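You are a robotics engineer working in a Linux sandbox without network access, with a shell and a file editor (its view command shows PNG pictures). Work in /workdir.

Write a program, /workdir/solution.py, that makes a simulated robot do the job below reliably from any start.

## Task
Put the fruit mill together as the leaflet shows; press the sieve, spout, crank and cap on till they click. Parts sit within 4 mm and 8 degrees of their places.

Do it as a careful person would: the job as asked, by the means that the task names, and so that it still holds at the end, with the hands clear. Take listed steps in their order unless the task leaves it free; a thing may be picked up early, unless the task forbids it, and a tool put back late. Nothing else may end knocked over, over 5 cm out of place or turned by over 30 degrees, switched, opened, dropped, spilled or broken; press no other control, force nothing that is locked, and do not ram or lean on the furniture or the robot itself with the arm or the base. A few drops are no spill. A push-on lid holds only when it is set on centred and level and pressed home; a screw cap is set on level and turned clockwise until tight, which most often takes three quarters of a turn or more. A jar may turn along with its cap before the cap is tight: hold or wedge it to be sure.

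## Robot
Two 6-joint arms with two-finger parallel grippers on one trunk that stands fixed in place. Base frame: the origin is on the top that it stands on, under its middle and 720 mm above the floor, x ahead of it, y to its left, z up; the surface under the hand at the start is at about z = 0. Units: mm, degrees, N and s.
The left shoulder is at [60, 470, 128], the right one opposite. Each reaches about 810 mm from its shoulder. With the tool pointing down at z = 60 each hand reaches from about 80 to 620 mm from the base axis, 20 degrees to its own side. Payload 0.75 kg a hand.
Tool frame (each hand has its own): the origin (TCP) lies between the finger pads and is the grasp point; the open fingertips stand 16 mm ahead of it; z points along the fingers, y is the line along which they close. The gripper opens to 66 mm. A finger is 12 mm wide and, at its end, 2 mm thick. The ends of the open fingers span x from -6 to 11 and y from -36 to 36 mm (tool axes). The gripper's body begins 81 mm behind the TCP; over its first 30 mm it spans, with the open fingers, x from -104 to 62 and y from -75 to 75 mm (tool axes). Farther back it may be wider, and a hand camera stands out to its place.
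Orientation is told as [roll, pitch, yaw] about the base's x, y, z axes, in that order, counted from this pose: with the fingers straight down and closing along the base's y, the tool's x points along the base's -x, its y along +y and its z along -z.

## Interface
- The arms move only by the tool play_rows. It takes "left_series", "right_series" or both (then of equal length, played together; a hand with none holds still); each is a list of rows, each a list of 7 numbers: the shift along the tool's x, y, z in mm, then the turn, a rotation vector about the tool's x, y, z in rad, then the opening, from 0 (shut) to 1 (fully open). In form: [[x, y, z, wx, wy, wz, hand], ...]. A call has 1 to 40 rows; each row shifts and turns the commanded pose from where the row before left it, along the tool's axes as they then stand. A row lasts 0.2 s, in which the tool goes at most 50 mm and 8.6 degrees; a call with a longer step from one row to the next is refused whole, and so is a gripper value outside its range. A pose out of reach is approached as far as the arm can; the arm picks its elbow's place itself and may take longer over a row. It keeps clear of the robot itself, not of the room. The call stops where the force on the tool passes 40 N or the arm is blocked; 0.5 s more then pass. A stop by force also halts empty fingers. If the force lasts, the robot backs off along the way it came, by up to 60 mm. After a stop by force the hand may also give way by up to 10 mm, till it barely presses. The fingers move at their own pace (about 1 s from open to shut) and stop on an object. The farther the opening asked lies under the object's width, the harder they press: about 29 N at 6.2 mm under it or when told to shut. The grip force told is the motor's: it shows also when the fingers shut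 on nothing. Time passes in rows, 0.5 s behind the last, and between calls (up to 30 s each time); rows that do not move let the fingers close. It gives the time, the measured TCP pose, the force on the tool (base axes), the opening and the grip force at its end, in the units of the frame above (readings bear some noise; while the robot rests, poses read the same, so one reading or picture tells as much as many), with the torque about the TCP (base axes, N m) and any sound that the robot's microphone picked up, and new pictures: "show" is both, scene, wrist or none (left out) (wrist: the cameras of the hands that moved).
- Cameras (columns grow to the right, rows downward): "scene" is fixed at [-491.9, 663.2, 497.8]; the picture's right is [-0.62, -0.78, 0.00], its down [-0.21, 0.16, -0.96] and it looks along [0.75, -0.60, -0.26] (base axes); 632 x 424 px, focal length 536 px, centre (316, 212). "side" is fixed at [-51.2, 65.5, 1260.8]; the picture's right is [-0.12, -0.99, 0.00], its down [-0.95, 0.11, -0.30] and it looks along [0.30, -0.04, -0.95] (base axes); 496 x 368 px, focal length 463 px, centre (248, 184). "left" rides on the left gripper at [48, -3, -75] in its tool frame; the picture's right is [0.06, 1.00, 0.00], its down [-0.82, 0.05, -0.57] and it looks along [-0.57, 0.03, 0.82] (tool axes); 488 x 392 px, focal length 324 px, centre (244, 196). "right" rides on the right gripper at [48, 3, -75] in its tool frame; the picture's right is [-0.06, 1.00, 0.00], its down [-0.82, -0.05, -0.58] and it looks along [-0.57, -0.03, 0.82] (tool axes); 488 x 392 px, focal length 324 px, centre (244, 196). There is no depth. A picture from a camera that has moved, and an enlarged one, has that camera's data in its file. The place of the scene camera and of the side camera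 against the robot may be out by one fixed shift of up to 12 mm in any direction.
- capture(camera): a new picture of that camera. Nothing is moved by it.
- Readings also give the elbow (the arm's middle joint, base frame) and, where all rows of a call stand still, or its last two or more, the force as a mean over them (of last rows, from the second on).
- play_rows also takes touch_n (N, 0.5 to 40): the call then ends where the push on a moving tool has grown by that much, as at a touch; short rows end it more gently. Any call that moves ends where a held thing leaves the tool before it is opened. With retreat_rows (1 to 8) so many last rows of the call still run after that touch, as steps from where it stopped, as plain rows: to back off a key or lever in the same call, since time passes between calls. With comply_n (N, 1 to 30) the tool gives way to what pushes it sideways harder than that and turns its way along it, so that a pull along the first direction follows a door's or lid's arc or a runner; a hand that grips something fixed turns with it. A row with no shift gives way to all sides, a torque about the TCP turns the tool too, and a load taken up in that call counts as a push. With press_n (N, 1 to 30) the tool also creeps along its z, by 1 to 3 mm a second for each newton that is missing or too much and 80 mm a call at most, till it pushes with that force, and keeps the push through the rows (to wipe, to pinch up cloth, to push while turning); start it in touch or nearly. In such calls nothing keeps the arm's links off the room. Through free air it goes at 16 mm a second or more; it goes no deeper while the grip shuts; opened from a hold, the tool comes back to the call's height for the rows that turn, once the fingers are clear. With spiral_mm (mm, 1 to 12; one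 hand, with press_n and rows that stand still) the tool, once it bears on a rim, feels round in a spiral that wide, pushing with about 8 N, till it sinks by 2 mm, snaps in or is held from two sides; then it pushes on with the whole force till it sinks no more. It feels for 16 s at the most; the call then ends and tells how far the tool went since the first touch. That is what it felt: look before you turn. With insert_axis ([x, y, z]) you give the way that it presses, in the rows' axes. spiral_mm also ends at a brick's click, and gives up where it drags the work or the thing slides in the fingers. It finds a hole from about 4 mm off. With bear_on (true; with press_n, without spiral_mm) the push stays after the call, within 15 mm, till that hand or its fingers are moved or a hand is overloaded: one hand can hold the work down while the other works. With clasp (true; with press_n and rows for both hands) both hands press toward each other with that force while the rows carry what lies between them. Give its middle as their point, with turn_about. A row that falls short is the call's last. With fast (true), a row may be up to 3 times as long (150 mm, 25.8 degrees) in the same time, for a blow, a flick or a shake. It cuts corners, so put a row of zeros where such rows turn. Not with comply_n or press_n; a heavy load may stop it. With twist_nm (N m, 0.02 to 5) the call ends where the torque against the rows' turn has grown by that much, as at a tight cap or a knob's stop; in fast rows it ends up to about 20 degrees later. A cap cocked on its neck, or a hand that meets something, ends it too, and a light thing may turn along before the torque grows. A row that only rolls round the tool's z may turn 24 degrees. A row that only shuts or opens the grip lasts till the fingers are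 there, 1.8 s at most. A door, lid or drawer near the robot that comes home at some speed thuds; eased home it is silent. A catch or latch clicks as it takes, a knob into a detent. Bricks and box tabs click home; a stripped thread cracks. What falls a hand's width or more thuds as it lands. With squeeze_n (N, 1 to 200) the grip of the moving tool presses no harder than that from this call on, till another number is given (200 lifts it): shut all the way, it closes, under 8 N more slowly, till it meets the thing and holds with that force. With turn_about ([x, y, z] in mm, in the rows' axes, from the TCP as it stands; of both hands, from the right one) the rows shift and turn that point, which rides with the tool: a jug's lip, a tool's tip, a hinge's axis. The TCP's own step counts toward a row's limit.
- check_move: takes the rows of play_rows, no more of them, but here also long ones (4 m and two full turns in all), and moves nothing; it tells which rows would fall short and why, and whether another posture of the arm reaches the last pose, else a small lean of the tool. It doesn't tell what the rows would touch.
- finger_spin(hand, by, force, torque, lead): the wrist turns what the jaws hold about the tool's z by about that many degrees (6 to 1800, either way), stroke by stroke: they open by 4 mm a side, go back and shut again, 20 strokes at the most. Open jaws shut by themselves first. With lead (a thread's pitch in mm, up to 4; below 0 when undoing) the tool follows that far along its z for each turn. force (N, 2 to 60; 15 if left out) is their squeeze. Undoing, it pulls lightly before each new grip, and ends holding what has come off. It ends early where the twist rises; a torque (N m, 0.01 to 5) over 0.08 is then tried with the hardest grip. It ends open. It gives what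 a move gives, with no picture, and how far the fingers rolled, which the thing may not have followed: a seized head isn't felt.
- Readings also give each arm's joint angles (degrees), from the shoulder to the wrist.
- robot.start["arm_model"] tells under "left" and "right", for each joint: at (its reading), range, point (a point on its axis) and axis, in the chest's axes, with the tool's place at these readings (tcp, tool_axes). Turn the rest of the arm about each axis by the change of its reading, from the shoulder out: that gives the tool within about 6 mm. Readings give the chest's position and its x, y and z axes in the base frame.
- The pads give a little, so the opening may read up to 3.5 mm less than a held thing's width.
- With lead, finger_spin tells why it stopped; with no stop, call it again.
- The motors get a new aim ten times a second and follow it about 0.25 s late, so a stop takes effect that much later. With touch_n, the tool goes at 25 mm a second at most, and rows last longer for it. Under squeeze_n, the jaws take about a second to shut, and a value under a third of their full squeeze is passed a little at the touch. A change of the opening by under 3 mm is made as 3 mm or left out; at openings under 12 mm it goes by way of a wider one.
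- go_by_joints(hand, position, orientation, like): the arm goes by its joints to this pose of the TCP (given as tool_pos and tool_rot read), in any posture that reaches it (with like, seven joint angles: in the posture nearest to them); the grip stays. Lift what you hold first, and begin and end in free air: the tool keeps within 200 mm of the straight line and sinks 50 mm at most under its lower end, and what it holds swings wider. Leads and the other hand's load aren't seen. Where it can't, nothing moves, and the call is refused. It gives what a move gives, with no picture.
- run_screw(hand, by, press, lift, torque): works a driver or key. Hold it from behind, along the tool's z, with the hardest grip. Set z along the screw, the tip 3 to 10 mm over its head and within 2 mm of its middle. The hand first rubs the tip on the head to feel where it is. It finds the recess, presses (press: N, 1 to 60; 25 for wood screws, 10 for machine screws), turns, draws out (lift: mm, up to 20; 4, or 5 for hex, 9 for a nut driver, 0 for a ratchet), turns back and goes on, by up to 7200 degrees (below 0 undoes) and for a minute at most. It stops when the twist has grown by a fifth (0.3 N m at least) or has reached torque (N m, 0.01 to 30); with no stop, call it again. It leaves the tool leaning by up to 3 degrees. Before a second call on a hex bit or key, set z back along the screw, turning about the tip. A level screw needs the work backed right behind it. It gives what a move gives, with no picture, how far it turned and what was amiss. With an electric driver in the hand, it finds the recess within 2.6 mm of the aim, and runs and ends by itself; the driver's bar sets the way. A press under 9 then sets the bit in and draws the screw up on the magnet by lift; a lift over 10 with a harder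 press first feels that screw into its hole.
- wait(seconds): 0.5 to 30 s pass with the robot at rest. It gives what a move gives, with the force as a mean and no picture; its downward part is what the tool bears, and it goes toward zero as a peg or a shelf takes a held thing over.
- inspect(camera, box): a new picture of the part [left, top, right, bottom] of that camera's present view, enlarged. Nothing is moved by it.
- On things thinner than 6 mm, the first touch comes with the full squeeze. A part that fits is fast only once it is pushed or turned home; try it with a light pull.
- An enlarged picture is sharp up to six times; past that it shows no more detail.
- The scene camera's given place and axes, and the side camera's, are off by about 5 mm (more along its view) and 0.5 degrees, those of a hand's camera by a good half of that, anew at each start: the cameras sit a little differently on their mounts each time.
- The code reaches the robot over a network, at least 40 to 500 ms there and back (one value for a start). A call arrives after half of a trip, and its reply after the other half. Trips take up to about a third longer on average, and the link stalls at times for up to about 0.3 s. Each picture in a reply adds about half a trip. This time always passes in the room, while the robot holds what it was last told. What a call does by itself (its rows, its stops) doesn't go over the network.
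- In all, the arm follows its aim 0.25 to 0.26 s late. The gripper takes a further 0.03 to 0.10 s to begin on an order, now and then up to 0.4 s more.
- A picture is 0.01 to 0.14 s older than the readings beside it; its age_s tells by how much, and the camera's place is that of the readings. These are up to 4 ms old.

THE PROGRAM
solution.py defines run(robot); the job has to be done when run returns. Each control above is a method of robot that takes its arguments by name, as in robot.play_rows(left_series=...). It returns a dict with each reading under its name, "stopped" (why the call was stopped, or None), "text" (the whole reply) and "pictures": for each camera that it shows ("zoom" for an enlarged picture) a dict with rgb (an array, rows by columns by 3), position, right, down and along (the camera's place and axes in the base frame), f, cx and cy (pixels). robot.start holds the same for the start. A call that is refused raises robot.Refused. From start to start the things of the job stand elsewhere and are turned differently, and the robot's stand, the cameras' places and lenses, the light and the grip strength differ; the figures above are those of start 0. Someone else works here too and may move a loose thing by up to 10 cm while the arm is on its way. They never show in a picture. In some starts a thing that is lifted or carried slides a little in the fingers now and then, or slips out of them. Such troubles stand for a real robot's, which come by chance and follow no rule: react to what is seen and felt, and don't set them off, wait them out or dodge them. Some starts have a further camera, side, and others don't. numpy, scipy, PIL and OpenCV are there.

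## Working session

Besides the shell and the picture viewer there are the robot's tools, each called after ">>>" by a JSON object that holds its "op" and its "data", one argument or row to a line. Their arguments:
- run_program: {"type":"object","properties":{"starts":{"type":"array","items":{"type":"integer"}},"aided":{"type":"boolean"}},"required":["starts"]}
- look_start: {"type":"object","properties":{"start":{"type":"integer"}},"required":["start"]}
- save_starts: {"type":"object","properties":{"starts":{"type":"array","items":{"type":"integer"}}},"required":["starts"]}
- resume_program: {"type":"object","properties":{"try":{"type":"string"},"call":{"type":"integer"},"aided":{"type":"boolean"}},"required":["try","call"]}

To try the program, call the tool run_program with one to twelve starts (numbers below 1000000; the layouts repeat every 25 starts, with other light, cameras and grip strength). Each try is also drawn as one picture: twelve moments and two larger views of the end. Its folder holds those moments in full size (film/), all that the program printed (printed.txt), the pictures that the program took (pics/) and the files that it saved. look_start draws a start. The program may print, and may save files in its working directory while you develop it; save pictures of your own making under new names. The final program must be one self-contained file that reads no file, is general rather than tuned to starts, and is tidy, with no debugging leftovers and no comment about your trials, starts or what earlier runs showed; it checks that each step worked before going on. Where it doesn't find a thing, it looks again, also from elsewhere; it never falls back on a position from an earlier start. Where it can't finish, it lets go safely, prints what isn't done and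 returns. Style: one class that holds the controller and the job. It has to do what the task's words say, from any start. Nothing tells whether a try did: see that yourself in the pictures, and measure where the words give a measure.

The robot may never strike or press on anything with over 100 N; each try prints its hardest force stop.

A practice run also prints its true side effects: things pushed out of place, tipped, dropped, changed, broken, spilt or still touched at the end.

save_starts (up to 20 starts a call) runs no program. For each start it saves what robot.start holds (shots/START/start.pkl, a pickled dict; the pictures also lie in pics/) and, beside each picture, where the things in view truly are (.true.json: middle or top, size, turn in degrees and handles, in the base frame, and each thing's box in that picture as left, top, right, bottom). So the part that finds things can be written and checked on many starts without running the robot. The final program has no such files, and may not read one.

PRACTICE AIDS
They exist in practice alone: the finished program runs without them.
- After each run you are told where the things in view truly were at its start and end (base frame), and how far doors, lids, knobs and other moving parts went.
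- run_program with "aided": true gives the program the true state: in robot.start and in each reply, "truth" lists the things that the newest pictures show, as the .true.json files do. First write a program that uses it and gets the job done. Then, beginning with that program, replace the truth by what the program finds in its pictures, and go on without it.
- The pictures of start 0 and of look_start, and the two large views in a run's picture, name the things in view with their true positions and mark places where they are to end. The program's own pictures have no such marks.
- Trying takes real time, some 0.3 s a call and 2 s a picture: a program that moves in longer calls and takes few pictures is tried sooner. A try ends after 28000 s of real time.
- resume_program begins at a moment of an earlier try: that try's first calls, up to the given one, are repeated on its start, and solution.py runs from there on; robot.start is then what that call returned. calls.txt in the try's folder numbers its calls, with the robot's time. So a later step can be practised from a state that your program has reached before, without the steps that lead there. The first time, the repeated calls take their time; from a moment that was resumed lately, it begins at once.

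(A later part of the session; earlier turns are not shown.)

```bash
cd /workdir; cat src/c_things.py src/d_arm.py
```

```text
# ---------------------------------------------------------------- the things of the job (mm)
# Mill frame: origin on the table under the column, x toward the mouth. A part's z is its axis.
AXIS_HEIGHT = 104.9
BOARD = 7.2
LEVEL = about(EY, 90)
CRADLED = np.array([[0, 0, 1], [-1, 0, 0], [0, -1, 0.0]])


def sleeve(outer, inner, z0, z1, **options):
    return lathe([(inner, z0), (outer, z0), (outer, z1), (inner, z1), (inner, z0)], **options)


def ring_on_board(outer, inner, top, x, y):
    return lathe([(outer + 1, BOARD), (outer, BOARD, 0.5), (outer, top), (inner, top), (inner, BOARD, 0.5),
                  (inner - 1, BOARD)], pose((x, y, 0)))


def patch(xs, ys, z):
    return np.array([(x, y, z) for x in xs for y in ys], float)


def band(radius, zs, count=6):
    return np.array([(radius * np.cos(a), radius * np.sin(a), z) for z in zs
                     for a in np.arange(count) * 2 * np.pi / count])


def make_thing(name, solids, colours, **facts):
    """Colours: for each tint, points inside the thing's outline ('bare' for points outside its wood)."""
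    corners = np.vstack([apply(s.at, band(r, [z], 24)) for s in solids if s.kind == 'lathe' for r, z in s.rz]
                        + [s.points for s in solids if s.kind != 'lathe'])
    middle = (corners.min(0) + corners.max(0)) / 2
    known = dict(shell=solids, T=None, place=None, cradle=None, done=False, halo=len(colours) == 1,
                 round=all(s.kind == 'cord' or (s.kind == 'lathe' and not s.at[:2, 3].any()) for s in solids))
    return Bag(**{**known, **facts}, name=name, solids=solids, colours=colours, corners=corners, middle=middle,
               radius=np.linalg.norm(corners - middle, axis=1).max())


def make_mill():
    solids = [block((-47.8, 202.1), (-55.8, 55.8), (0, BOARD), fillet=1.0),
              block((-32.9, 32.9), (-40, 40), (4.2, 13.1), fillet=0.8, spacing=3.1),
              lathe([(30, 13.1), (23.8, 13.1), (12.6, 39.2, 0), (12.6, 87)]),
              lathe([(5.3, -28.2), (22.9, -28.2), (22.9, 30.7, 0.5), (27.8, 30.7), (27.8, 34.9), (22.9, 34.9, 0.5),
                     (22.9, 52), (18.8, 52), (17.1, 50.3), (17.1, -17.5, 0), (5.3, -17.5, 0), (5.3, -28.2)],
                    pose((0, 0, AXIS_HEIGHT), LEVEL)),
              lathe([(21, 117), (21, 152), (16.6, 152), (16.3, 151.7), (16.3, 129)], pose((8.1, 0, 0))),
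              ring_on_board(35.3, 31.9, 11, 88.1, 0), ring_on_board(27.3, 24.1, 11, 165.2, 0)]
    solids += [lathe([(4.1, 13.1), (4.1, 13.8, 0.5), (0, 13.8)], pose((x, y, 0))) for x in (-24, 24) for y in (-31, 31)]
    steel = np.vstack([patch((-20, 20), (-25, 25), 13), patch([0], [0], 45), patch([0], [0], 70),
                       patch((-15, 10, 35), [0], AXIS_HEIGHT), patch([8], [0], 135)])
    bare = np.vstack([patch(range(-30, 200, 45), (-74, 74), 0), patch([220], (-35, 0, 35), 0)])
    return make_thing('mill', solids, dict(wood=patch(range(50, 200, 28), (-44, 0, 44), BOARD), steel=steel, bare=bare))


def make_rack():
    cradles = [(-42.3, -33.5, -127.5, 15.3, 31.7), (13, 20.8, -127.5, 15.3, 31.7), (-93.5, -84.7, -47.5, 19.4, 17),
               (-18.1, -10.3, -47.5, 13.4, 33.3), (36, 53.6, -47.5, 14.9, 29.7), (-25, -15.4, 27.5, 13, 34.2),
               (-34.9, -25.1, 107.5, 12.1, 33.9), (73.2, 82.8, 112.3, 12.2, 33.8), (27.1, 63, 47.4, 12.1, 34.1),
               (-81, -70.8, 42.5, 18.9, 18.2)]
    solids = [block((-105, 105), (-152.5, 152.5), (0, BOARD), fillet=1.0, spacing=5.3)]
    solids += [block((x0, x1), (y - half, y + half), (5, top), weight=0.5, spacing=3.3)
               for x0, x1, y, half, top in cradles]
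    wood = np.vstack([patch((-90, -30, 30, 90), (-92, 0, 140), BOARD), patch((-90, 10, 90), (75,), BOARD)])
    bare = np.vstack([patch((-122, 122), (-120, -60, 0, 60, 120), 0), patch((-70, 0, 70), (-172, 172), 0)])
    return make_thing('rack', solids, dict(wood=wood, bare=bare, white=patch((-30, 0, 30, 60), [-127.5], 40),
                                           red=patch((42, 56), [-47.5], 40), steel=patch((-80, -50), [-47.5], 40)))


def make_holder():
    solids = [block((-44.8, 44.8), (-79.6, 79.6), (0, BOARD), fillet=1.0),
              ring_on_board(22, 16.3, 21.4, 0, 35.5), ring_on_board(17, 12, 21.4, 0, -50)]
    bare = np.vstack([patch((-60, 60), (-60, 0, 60), 0), patch((-25, 25), (-95, 95), 0)])
    return make_thing('holder', solids, dict(wood=patch((-32, 0, 32), (-68, -22, 10, 68), BOARD), bare=bare))


def make_leaflet():
    sheet = hull([(x + back, y, z) for x, z in ((-96.8, 4.8), (54.4, 265)) for y in (-210.6, 210.6)
                  for back in (0, 1.5)], spacing=7.3)
    stand = hull([(x, y, z) for x, z in ((-99, 0), (55, 267), (98, 0)) for y in (-211, 211)])
    white = np.vstack([patch([-96.8 + 151.2 * t], np.linspace(-203, 203, 8), 4.8 + 260.2 * t) for t in (0.02, 0.25, 0.5)])
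    dull = np.vstack([patch([-115], np.linspace(-200, 200, 6), 0), patch([-85], (-232, 232), 0)])
    return make_thing('leaflet', [sheet], dict(white=white, dull=dull), shell=[stand])


def make_parts():
    """The parts in the leaflet's order, with their places on the mill and in the rack."""
    def upright(x, z):
        return pose((x, 0, z))

    def on_axis(x):
        return pose((x, 0, AXIS_HEIGHT), LEVEL)

    def in_rack(x, y):
        return pose((x, y, 40), CRADLED)

    z = np.linspace(6.2, 131.5, 260)
    turn, r = 2 * np.pi * (z - 11.4) / 12.09, np.interp(z, (70.9, 137.5), (14.85, 4.7))
    shaft = [(0, -49.2), (3.9, -49.2, 0), (4.9, -48.2), (4.9, 0), (16.7, 0)]
    return [
        make_thing('bowl', [lathe([(0, 0), (28.7, 0, 0.5), (31.4, 9.7, 0), (40.8, 30, 0), (42, 48.4), (38.7, 48.4),
                                   (38.3, 30, 0), (27.1, 9.7, 0), (27.1, 4.2, 0.5), (0, 4.2)])],
                   dict(blue=np.vstack([band(22, [6]), band(36, [42])])), place=upright(88.1, BOARD)),
        make_thing('cup', [lathe([(0, 0), (20.8, 0, 0.5), (26, 51.1), (22.7, 51.1), (19.4, 2.8, 0.5), (0, 2.8)])],
                   dict(yellow=band(18, (6, 45))), place=upright(165.2, BOARD)),
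        make_thing('auger', [lathe(shaft + [(16.7, 5.1), (12.6, 5.1, 0), (12.6, 74.2, 0), (5, 137.5), (0, 137.5)]),
                             cord(np.c_[r * np.cos(turn), r * np.sin(turn), z], 2.0, 0.6)],
                   dict(white=band(7, (5, 40, 75, 110), 3)), place=on_axis(-17.5), cradle=in_rack(-46.1, -127.5),
                   shell=[lathe(shaft + [(16.7, 72), (6, 137.5), (0, 137.5)])]),
        make_thing('seal', [sleeve(27.8, 24.3, 0, 5.9)], dict(rust=band(26, [3], 14)), place=on_axis(34.9),
                   cradle=in_rack(-78.1, 42.5)),
        make_thing('sieve', [lathe([(24.9, 0), (27.9, 0), (27.9, 13.8), (21.5, 13.8, 0.5), (13.1, 72.8, 0.5),
                                    (15.9, 72.8), (15.9, 76), (12.5, 76, 0.5), (12.5, 88.4), (5.1, 88.4), (5.1, 76, 0),
                                    (17.6, 10.7), (24.9, 10.7, 0.5), (24.9, 0)])],
                   dict(steel=band(9, (7, 30, 55, 80), 3)), place=on_axis(41.2), cradle=in_rack(-95.4, -47.5)),
        make_thing('spout', [lathe([(13, 0), (15.6, 0), (15.6, 21.9, 0.4), (11.7, 36), (9.1, 36), (13, 21.9, 0), (13, 0)])],
                   dict(red=band(10, (5, 28), 4)), place=on_axis(117.2), cradle=in_rack(31.9, -47.5)),
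        make_thing('collar', [sleeve(11.7, 6.4, 0, 12.2)], dict(brass=band(8.5, [6])), place=on_axis(-40.4),
                   cradle=in_rack(-26.2, 27.5)),
        make_thing('crank', [sleeve(11, 5.4, 0, 14.1), block((8, 66.7), (-6.8, 6.8), (1, 7), fillet=0.5, spacing=2.7),
                             lathe([(0, -48.3), (7.8, -48.3, 0.6), (10.8, -45.3, 0.6), (10.8, -1.4, 0.6), (7.8, 1.6, 0.6),
                                    (0, 1.6)], pose((65.2, 0, 0)))],
                   dict(brown=band(4, (-38, -24, -10), 3) + 65.2 * EX, steel=patch((0, 20, 40), [0], 4)),
                   place=on_axis(-54.5), cradle=in_rack(71.2, 112.4)),
        make_thing('cap', [lathe([(0, 0), (8.7, 0, 0.6), (10.6, 1.9, 0.6), (10.6, 17.8), (5.3, 17.8), (5.3, 5, 0), (0, 5)])],
                   dict(black=band(6, (5, 13), 4)), place=on_axis(-72.3), cradle=in_rack(-38.9, 107.5)),
        make_thing('hopper', [lathe([(12.5, 0), (15.4, 0), (15.4, 20.4, 0.5), (21, 20.4), (21, 21.2, 0), (47.2, 58.1, 0.5),
                                     (47.2, 74.4), (43.6, 74.4), (43.6, 58.5, 0.4), (18.2, 24, 0.4), (12.5, 24), (12.5, 0)])],
                   dict(white=np.vstack([band(28, [42]), band(41, [68])])), place=upright(8.1, 131.6)),
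        make_thing('pusher', [lathe([(0, 0), (10.6, 0), (10.6, 18, 0.3), (17.5, 18, 0.5), (17.5, 23.3, 0.7), (7.2, 23.3, 0.3),
                                     (7.2, 78.8, 0.3), (12.7, 82.5, 0.5), (12.7, 94.1, 0.5), (9.6, 97.4, 0.5), (0, 97.4)])],
                   dict(red=np.vstack([band(6, (8, 21, 88), 3), band(0, (35, 50, 65), 1)])), place=upright(8.1, 137.3)),
    ]


# ---------------------------------------------------------------- distances, for keeping clear
def distance_to(solid, points):
    """The signed distance of points from a solid (a little short near a hull's corners)."""
    P = apply(solid.back, points)
    if solid.kind == 'hull':
        return (P @ solid.planes[:, :3].T + solid.planes[:, 3]).max(1)
    r, z = np.hypot(P[:, 0], P[:, 1]), P[:, 2]
    (r0, z0), (dr, dz) = solid.rz[:-1].T[:, :, None], np.diff(solid.rz, axis=0).T[:, :, None]
    t = (((r - r0) * dr + (z - z0) * dz) / (dr * dr + dz * dz)).clip(0, 1)
    distance = np.hypot(r - r0 - t * dr, z - z0 - t * dz).min(0)
    t = (z - z0) / np.where(dz == 0, 1e-9, dz)
    inside = (((z > z0) != (z > z0 + dz)) & (r0 + t * dr > r)).sum(0) % 2 == 1
    return np.where(inside, -distance, distance)


def swollen(solid, by):
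    """A solid with its hollows filled, grown on all sides."""
    if solid.kind == 'hull':
        return Bag(**{**vars(solid), 'planes': solid.planes - (0, 0, 0, by), 'radius': solid.radius + 1.8 * by})
    turns = np.radians(np.arange(0, 360, 30))
    rz = (solid.rz[:, None] + by * np.c_[np.cos(turns), np.sin(turns)]).reshape(-1, 2)
    rz = np.vstack([rz[rz[:, 0] > 0], rz * (0, 1)])
    rz = rz[ConvexHull(rz).vertices]
    return lathe(np.roll(rz, -np.lexsort(rz.T[::-1])[0], axis=0), solid.at, weight=0)


def gaps(balls, bodies, most=40.0, table=True):
    """The free distance between each ball (x, y, z, radius) and the table or the bodies."""
    flat = balls.reshape(-1, 4)
    free = np.minimum(flat[:, 2] - flat[:, 3] if table else np.full(len(flat), np.inf), most)
    for solids, T in bodies:
        centres = apply(T, [s.centre for s in solids])
        middle = centres.mean(0)
        extent = max(norm(c - middle) + s.radius for c, s in zip(centres, solids))
        close = np.flatnonzero(np.linalg.norm(flat[:, :3] - middle, axis=1) - flat[:, 3] < extent + most)
        P, radius = apply(inverse(T), flat[close, :3]), flat[close, 3]
        for solid in solids:
            near = np.flatnonzero(np.linalg.norm(P - solid.centre, axis=1) - radius - solid.radius < free[close])
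            if len(near):
                free[close[near]] = np.minimum(free[close[near]], distance_to(solid, P[near]) - radius[near])
    return free.reshape(balls.shape[:-1])


def footing(thing, places):
    """How far inside a thing's board each of the places lies."""
    P, board = apply(inverse(thing.T), places), thing.solids[0].points
    return np.minimum(P - board.min(0), board.max(0) - P)[:, :2].min(1)


def moved(T, balls):
    """Balls carried by one pose or by a stack of them."""
    centres = balls[:, :3] @ np.swapaxes(T[..., :3, :3], -1, -2) + T[..., None, :3, 3]
    return np.concatenate([centres, np.broadcast_to(balls[:, 3:], centres.shape[:-1] + (1,))], -1)


def balls_of(thing):
    """Small balls spread over a thing's skin."""
    cells = {}
    for solid in thing.shell:
        if solid.kind == 'lathe':
            rz = np.vstack([np.linspace(a, b, int(norm(b - a) / 8) + 2) for a, b in zip(solid.rz[:-1], solid.rz[1:])])
            points = apply(solid.at, np.vstack([band(max(r - 3, 0), [z], int(r * 0.6) + 1) for r, z in rz]))
        else:
            points = solid.rims[:, :3]
        cells.update({tuple((p // 7).astype(int)): p for p in points})
    return np.c_[list(cells.values()), np.full(len(cells), 3.0)]


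def resting_turns(part):
    """For each way in which a part can lie on the table, upright first, its turns."""
    corners = part.corners - balls_of(part)[:, :3].mean(0)
    planes = ConvexHull(corners).equations
    ways = []
    for normal, height in zip(planes[:, :3], -planes[:, 3]):
        tipped = (band(np.tan(np.radians(20)), [1], 8) @ swing(EZ, normal).T)
        if (planes[:, :3] @ normal * height + planes[:, 3]).max() < 0.05 and (corners @ unit(tipped).T).max(0).min() > 0.99 * height:
            down = vec(np.hypot(*normal[:2]), 0, normal[2]) if part.round else normal
            if all(angle(down, other) > 10 for other in ways + [-part.sense * EZ] * part.reversible):
                ways.append(down)
    return [[about(EZ, yaw) @ swing(down, -EZ) for yaw in ([0] if part.round and abs(down[2]) > 0.99 else range(0, 360, 15))]
            for down in sorted(ways, key=lambda down: down[2])]


# ---------------------------------------------------------------- the arms (lengths in mm, joints in rad)
SIDES = ('right', 'left')
DOWN = np.diag([-1.0, 1, -1])
FLANGE = np.array([[0, 0, 1], [0, 1, 0], [-1, 0, 0.0]])
UPPER_ARM, FOREARM, HAND = vec(60, 0, 300), 300.0, 199.7
RANGES = dict(right=np.radians([[-62, -100, 20, -168, 10, -168], [76, 66, 174, 168, 123, 168]]),
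              left=np.radians([[-76, -100, 20, -168, 10, -168], [62, 66, 174, 168, 123, 168]]))
FINGERTIP = vec(3, 0, 16)
WIDEST = 66.0
SLACK = np.radians([0.05, 0.8, 0.4, 0.05, 0.1, 0])  # how far friction keeps each joint behind its command
STIFFNESS = vec(2.3, 2.8, 4.5, 0.8, 1.5, 0.4) * np.degrees(1000)  # N mm / rad
SHAKE = np.radians([0, 0, 0, 0, 0, 1.5])  # a flick of the wrist makes the motors take up a small change of aim


def turned(axis, a):
    c, s = np.cos(a), np.sin(a)
    i, j = (axis + 1) % 3, (axis + 2) % 3
    R = np.zeros(np.shape(a) + (3, 3))
    R[..., axis, axis], R[..., i, i], R[..., j, j], R[..., j, i], R[..., i, j] = 1, c, c, s, -s
    return R


def chain(shoulder, q):
    """The tool's pose, and a point and the direction of each joint's axis. q may be a stack."""
    q = np.moveaxis(np.asarray(q, float), -1, 0)
    R1 = turned(2, q[0])
    R2 = R1 @ turned(1, q[1])
    R3 = R2 @ turned(1, q[2] - np.pi / 2)
    R5 = R3 @ turned(0, q[3]) @ turned(1, q[4])
    elbow = shoulder + R2 @ UPPER_ARM
    wrist = elbow + FOREARM * R3[..., 0]
    T = np.zeros(q.shape[1:] + (4, 4))
    T[..., :3, :3], T[..., :3, 3], T[..., 3, 3] = R5 @ turned(0, q[5]) @ FLANGE, wrist + HAND * R5[..., 0], 1
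    base = shoulder + 0 * elbow
    return (T, np.stack([base, base, elbow, wrist, wrist, wrist], -2),
            np.stack([R1[..., 2], R1[..., 1], R1[..., 1], R3[..., 0], R5[..., 1], R5[..., 0]], -2))


def joints_for(shoulder, T):
    """The joint angles for a pose or a stack of poses; the arm is stretched where it can't reach."""
    w = T[..., :3, 3] - HAND * T[..., :3, 2] - shoulder
    a, b, crook = norm(UPPER_ARM), FOREARM, np.arctan2(UPPER_ARM[0], UPPER_ARM[2])
    d = np.linalg.norm(w, axis=-1).clip(10, a + b - 1e-3)
    q0 = np.arctan2(w[..., 1], w[..., 0])
    q1 = np.arctan2(np.hypot(w[..., 0], w[..., 1]), w[..., 2]) - np.arccos((a * a + d * d - b * b) / (2 * a * d)) - crook
    q2 = np.pi - np.arccos((a * a + b * b - d * d) / (2 * a * b)) + crook
    W = np.swapaxes(turned(2, q0) @ turned(1, q1 + q2 - np.pi / 2), -1, -2) @ T[..., :3, :3] @ FLANGE.T
    return np.stack([q0, q1, q2, np.arctan2(W[..., 1, 0], -W[..., 2, 0]), np.arccos(W[..., 0, 0].clip(-1, 1)),
                     np.arctan2(W[..., 0, 1], W[..., 0, 2])], -1)


def jacobian(shoulder, q, point):
    """The shift of a point on the tool, and the tool's turn, for each joint."""
    _, points, axes = chain(shoulder, q)
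    return np.c_[cross(axes, point - points), axes].T


def ease(arm, q):
    """How far the joints are from their limits, in degrees."""
    lowest, highest = RANGES[arm.side]
    return np.degrees(np.minimum(q - lowest, highest - q).min(-1))


def heading(yaw, tilt=0.0):
    """The tool's axes with the camera facing yaw, the fingers tilted that way from straight down."""
    return about(EZ, yaw) @ about(EY, -tilt) @ DOWN


def read_pose(reply, side):
    R = Rotation.from_euler('xyz', reply[side + '_tool_rot'], degrees=True).as_matrix()
    return pose(reply[side + '_tool_pos'], R @ DOWN)


def between(A, B, share):
    step = nudge_between(A, B, A[:3, 3])
    return nudge(step * share, A[:3, 3]) @ A


def finger_hull(gap, sign, sections, swell=0.0, **options):
    """Sections: z, the two ends in x, and the inner and outer face from where the fingertip lies."""
    tip = gap / 2 - 1.3 * (1 - gap / WIDEST)
    return hull([(x, sign * (tip + y), z + swell) for z, x0, x1, y0, y1 in sections
                 for x in (x0 - swell, x1 + swell) for y in (y0 - swell, y1 + swell)], **options)


FINGER_END = [(16, -1.8, 8.2, 0.3, 1.9), (-28, -18.3, 16.9, 5.1, 22.8)]
FINGER_ROOT = [FINGER_END[1], (-40, -27, 27, 6, 27), (-52, -27, 27, 7, 27), (-72, -20, 20, 7, 27)]


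def hand_balls(gap):
    """Balls that fill the gripper, in the tool frame."""
    sections = np.array(FINGER_END + FINGER_ROOT[1:])[::-1]
    balls = []
    for z in (15.2, 13.3, 11, 8, 4.5, 0, -5, -11, -18, -26, -35, -46, -60):
        x0, x1, y0, y1 = (np.interp(z, sections[:, 0], column) for column in sections.T[1:])
        r = (y1 - y0) / 2
        for x in np.linspace(x0 + r, x1 - r, 4 if z > -6 else 3):
            balls += [(x, sign * (gap / 2 + y0 + r - 0.3), z, r) for sign in (1, -1)]
    balls += [(x, y, -86, 14) for x in (-8, 8) for y in range(-64, 65, 16)]
    balls += [(53, 0, -83, 11), (35, 0, -86, 6), (-10, 0, -115, 30), (-100, 0, -114, 27), (-78, 0, -121, 27),
              (-52, 0, -124, 16), (0, 0, -155, 36), (0, 0, -200, 40)]
    return np.array(balls, float)


def arm_balls(shoulder, q, carried):
    """Balls that fill the arm's links and what rides on the tool."""
    T, points, _ = chain(shoulder, q)
    base, elbow, wrist = (points[..., k, None, :] for k in (0, 2, 3))
    links = np.concatenate([base + (elbow - base) * np.linspace(0.7, 1, 3)[:, None],
                            elbow + (wrist - elbow) * np.linspace(0.15, 0.85, 6)[:, None]], -2)
    return np.concatenate([moved(T, carried), np.concatenate([links, 0 * links[..., :1] + 38], -1)], -2)


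def make_arm(side, start):
    aim = read_pose(start, side)
    shoulder = np.add(start['chest position'], start['arm_model'][side]['point'][1])
    return Bag(side=side, shoulder=shoulder, aim=aim, q=joints_for(shoulder, aim), opening=1.0, gap=WIDEST,
               mount=inverse(aim) @ make_view(start['pictures'][side]).T, error=np.zeros(12),
               expected=np.zeros(12), spread=np.r_[np.radians([1.5, 1.5, 1.5, 4, 4, 4]), [3] * 3, [0.006] * 3],
               lag=np.zeros(6), force=np.zeros(3), load=None, grip=None, grasp=None, plan=None, refuge=None, sure=True,
               shunned=[], adrift=False)


def tool_pose(arm, q=None):
    """Where the tool truly is, as far as known. The first six errors are those of the joints' readings."""
    return chain(arm.shoulder, (arm.q if q is None else q) + arm.error[:6])[0]


def camera_pose(arm, q):
    """The last six errors are those of the camera's mount, about the fingertips."""
    return tool_pose(arm, q) @ nudge(arm.error[6:], FINGERTIP) @ arm.mount


def readings_for(arm, T):
    return joints_for(arm.shoulder, T) - arm.error[:6]


def drag(arm, T, way):
    """The force that the joints' friction sets against a shift of the tool."""
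    return abs(readings_for(arm, shifted(T, way)) - readings_for(arm, T)) @ (SLACK * STIFFNESS)


def calibrate(arms, sightings, mill):
    """Fits the arms' errors to what the hand cameras saw of the mill; returns the mill's pose."""
    spread = np.concatenate([arms[side].spread for side in SIDES])
    for _ in range(6):
        away = np.concatenate([arms[side].error - arms[side].expected for side in SIDES])
        H, pull = np.diag(np.r_[spread ** -2, 1e-6, 1e-6, 1e-2]), np.r_[-away / spread ** 2, 0, 0, 0]
        for seen in sightings:
            arm, first = arms[seen.side], 12 * SIDES.index(seen.side)
            pivot, tool = apply(mill, seen.pivot), tool_pose(arm, seen.q)
            miss = nudge_between(mill, camera_pose(arm, seen.q) @ seen.relative, pivot)
            J = np.zeros((6, 27))
            J[:, first:first + 6] = jacobian(arm.shoulder, seen.q + arm.error[:6], pivot)
            J[:3, first + 6:first + 9] = tool[:3, :3]
            J[:, first + 9:first + 12] = np.c_[cross(tool[:3, :3].T, pivot - apply(tool, FINGERTIP)), tool[:3, :3].T].T
            J[:, 24:] = -np.c_[np.r_[EX, 0 * EZ], np.r_[EY, 0 * EZ], np.r_[np.cross(EZ, pivot - mill[:3, 3]), EZ]]
            W = seen.weight / (1 + miss @ seen.weight @ miss / 25)
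            H += J.T @ W @ J
            pull -= J.T @ W @ miss
        step = np.linalg.solve(H, pull)
        for k, side in enumerate(SIDES):
            arms[side].error = arms[side].error + step[12 * k:12 * k + 12]
        mill = nudge(np.r_[step[24:26], 0, 0, 0, step[26]], mill[:3, 3]) @ mill
    return mill


def place_view(arm, view):
    """Gives a hand camera's view the pose that the arm's present errors imply, and marks the fingers in it."""
    view.T = camera_pose(arm, view.q)
    view.hand = [([finger_hull(view.gap, sign, sections, 0.5, weight=0) for sign in (1, -1)
                   for sections in (FINGER_END, FINGER_ROOT)], tool_pose(arm, view.q))]
    mask = np.zeros(view.rgb.shape[:2], np.uint8)
    for solid in view.hand[0][0]:
        uv = project(view, apply(view.hand[0][1], solid.points))[0]
        cv2.fillConvexPoly(mask, cv2.convexHull(uv.clip(-9999, 9999).round().astype(np.int32)), 1)
    view.mask = cv2.dilate(mask, np.ones((5, 5), np.uint8)) > 0


def find_fingers(arm, views):
    """Measures where the camera sits against the open fingers."""
    solids = [finger_hull(WIDEST, sign, FINGER_END, spacing=1.13) for sign in (1, -1)]
    plain = [Bag(**{**vars(view), 'T': arm.mount, 'mask': None, 'hand': [], 'maps': {}}) for view in views]
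    found = match(plain, Bag(solids=solids), np.eye(4), stiffness(4, 0.02), reach=28, scales=(0.95, 1, 1.05), pivot=FINGERTIP)
    if found.score > 0.25:
        arm.error[6:9] = arm.expected[6:9] = FINGERTIP - found.pivot
        arm.spread[6:9] = (0.3, 0.3, 0.5)
    return found.score


def sighting(arm, view, found):
    """What a view tells of the mill's pose against its camera, allowing for play in the arm."""
    lever = np.eye(6)
    lever[:3, 3:] = cross(np.eye(3), found.pivot - view.T[:3, 3]).T
    doubt = np.linalg.inv(found.H / 4 + stiffness(50, 10)) + lever @ np.linalg.inv(stiffness(0.6, 0.12)) @ lever.T
    return Bag(side=arm.side, q=view.q, relative=inverse(view.T) @ found.T, pivot=apply(inverse(found.T), found.pivot),
               weight=np.linalg.inv(doubt))
```

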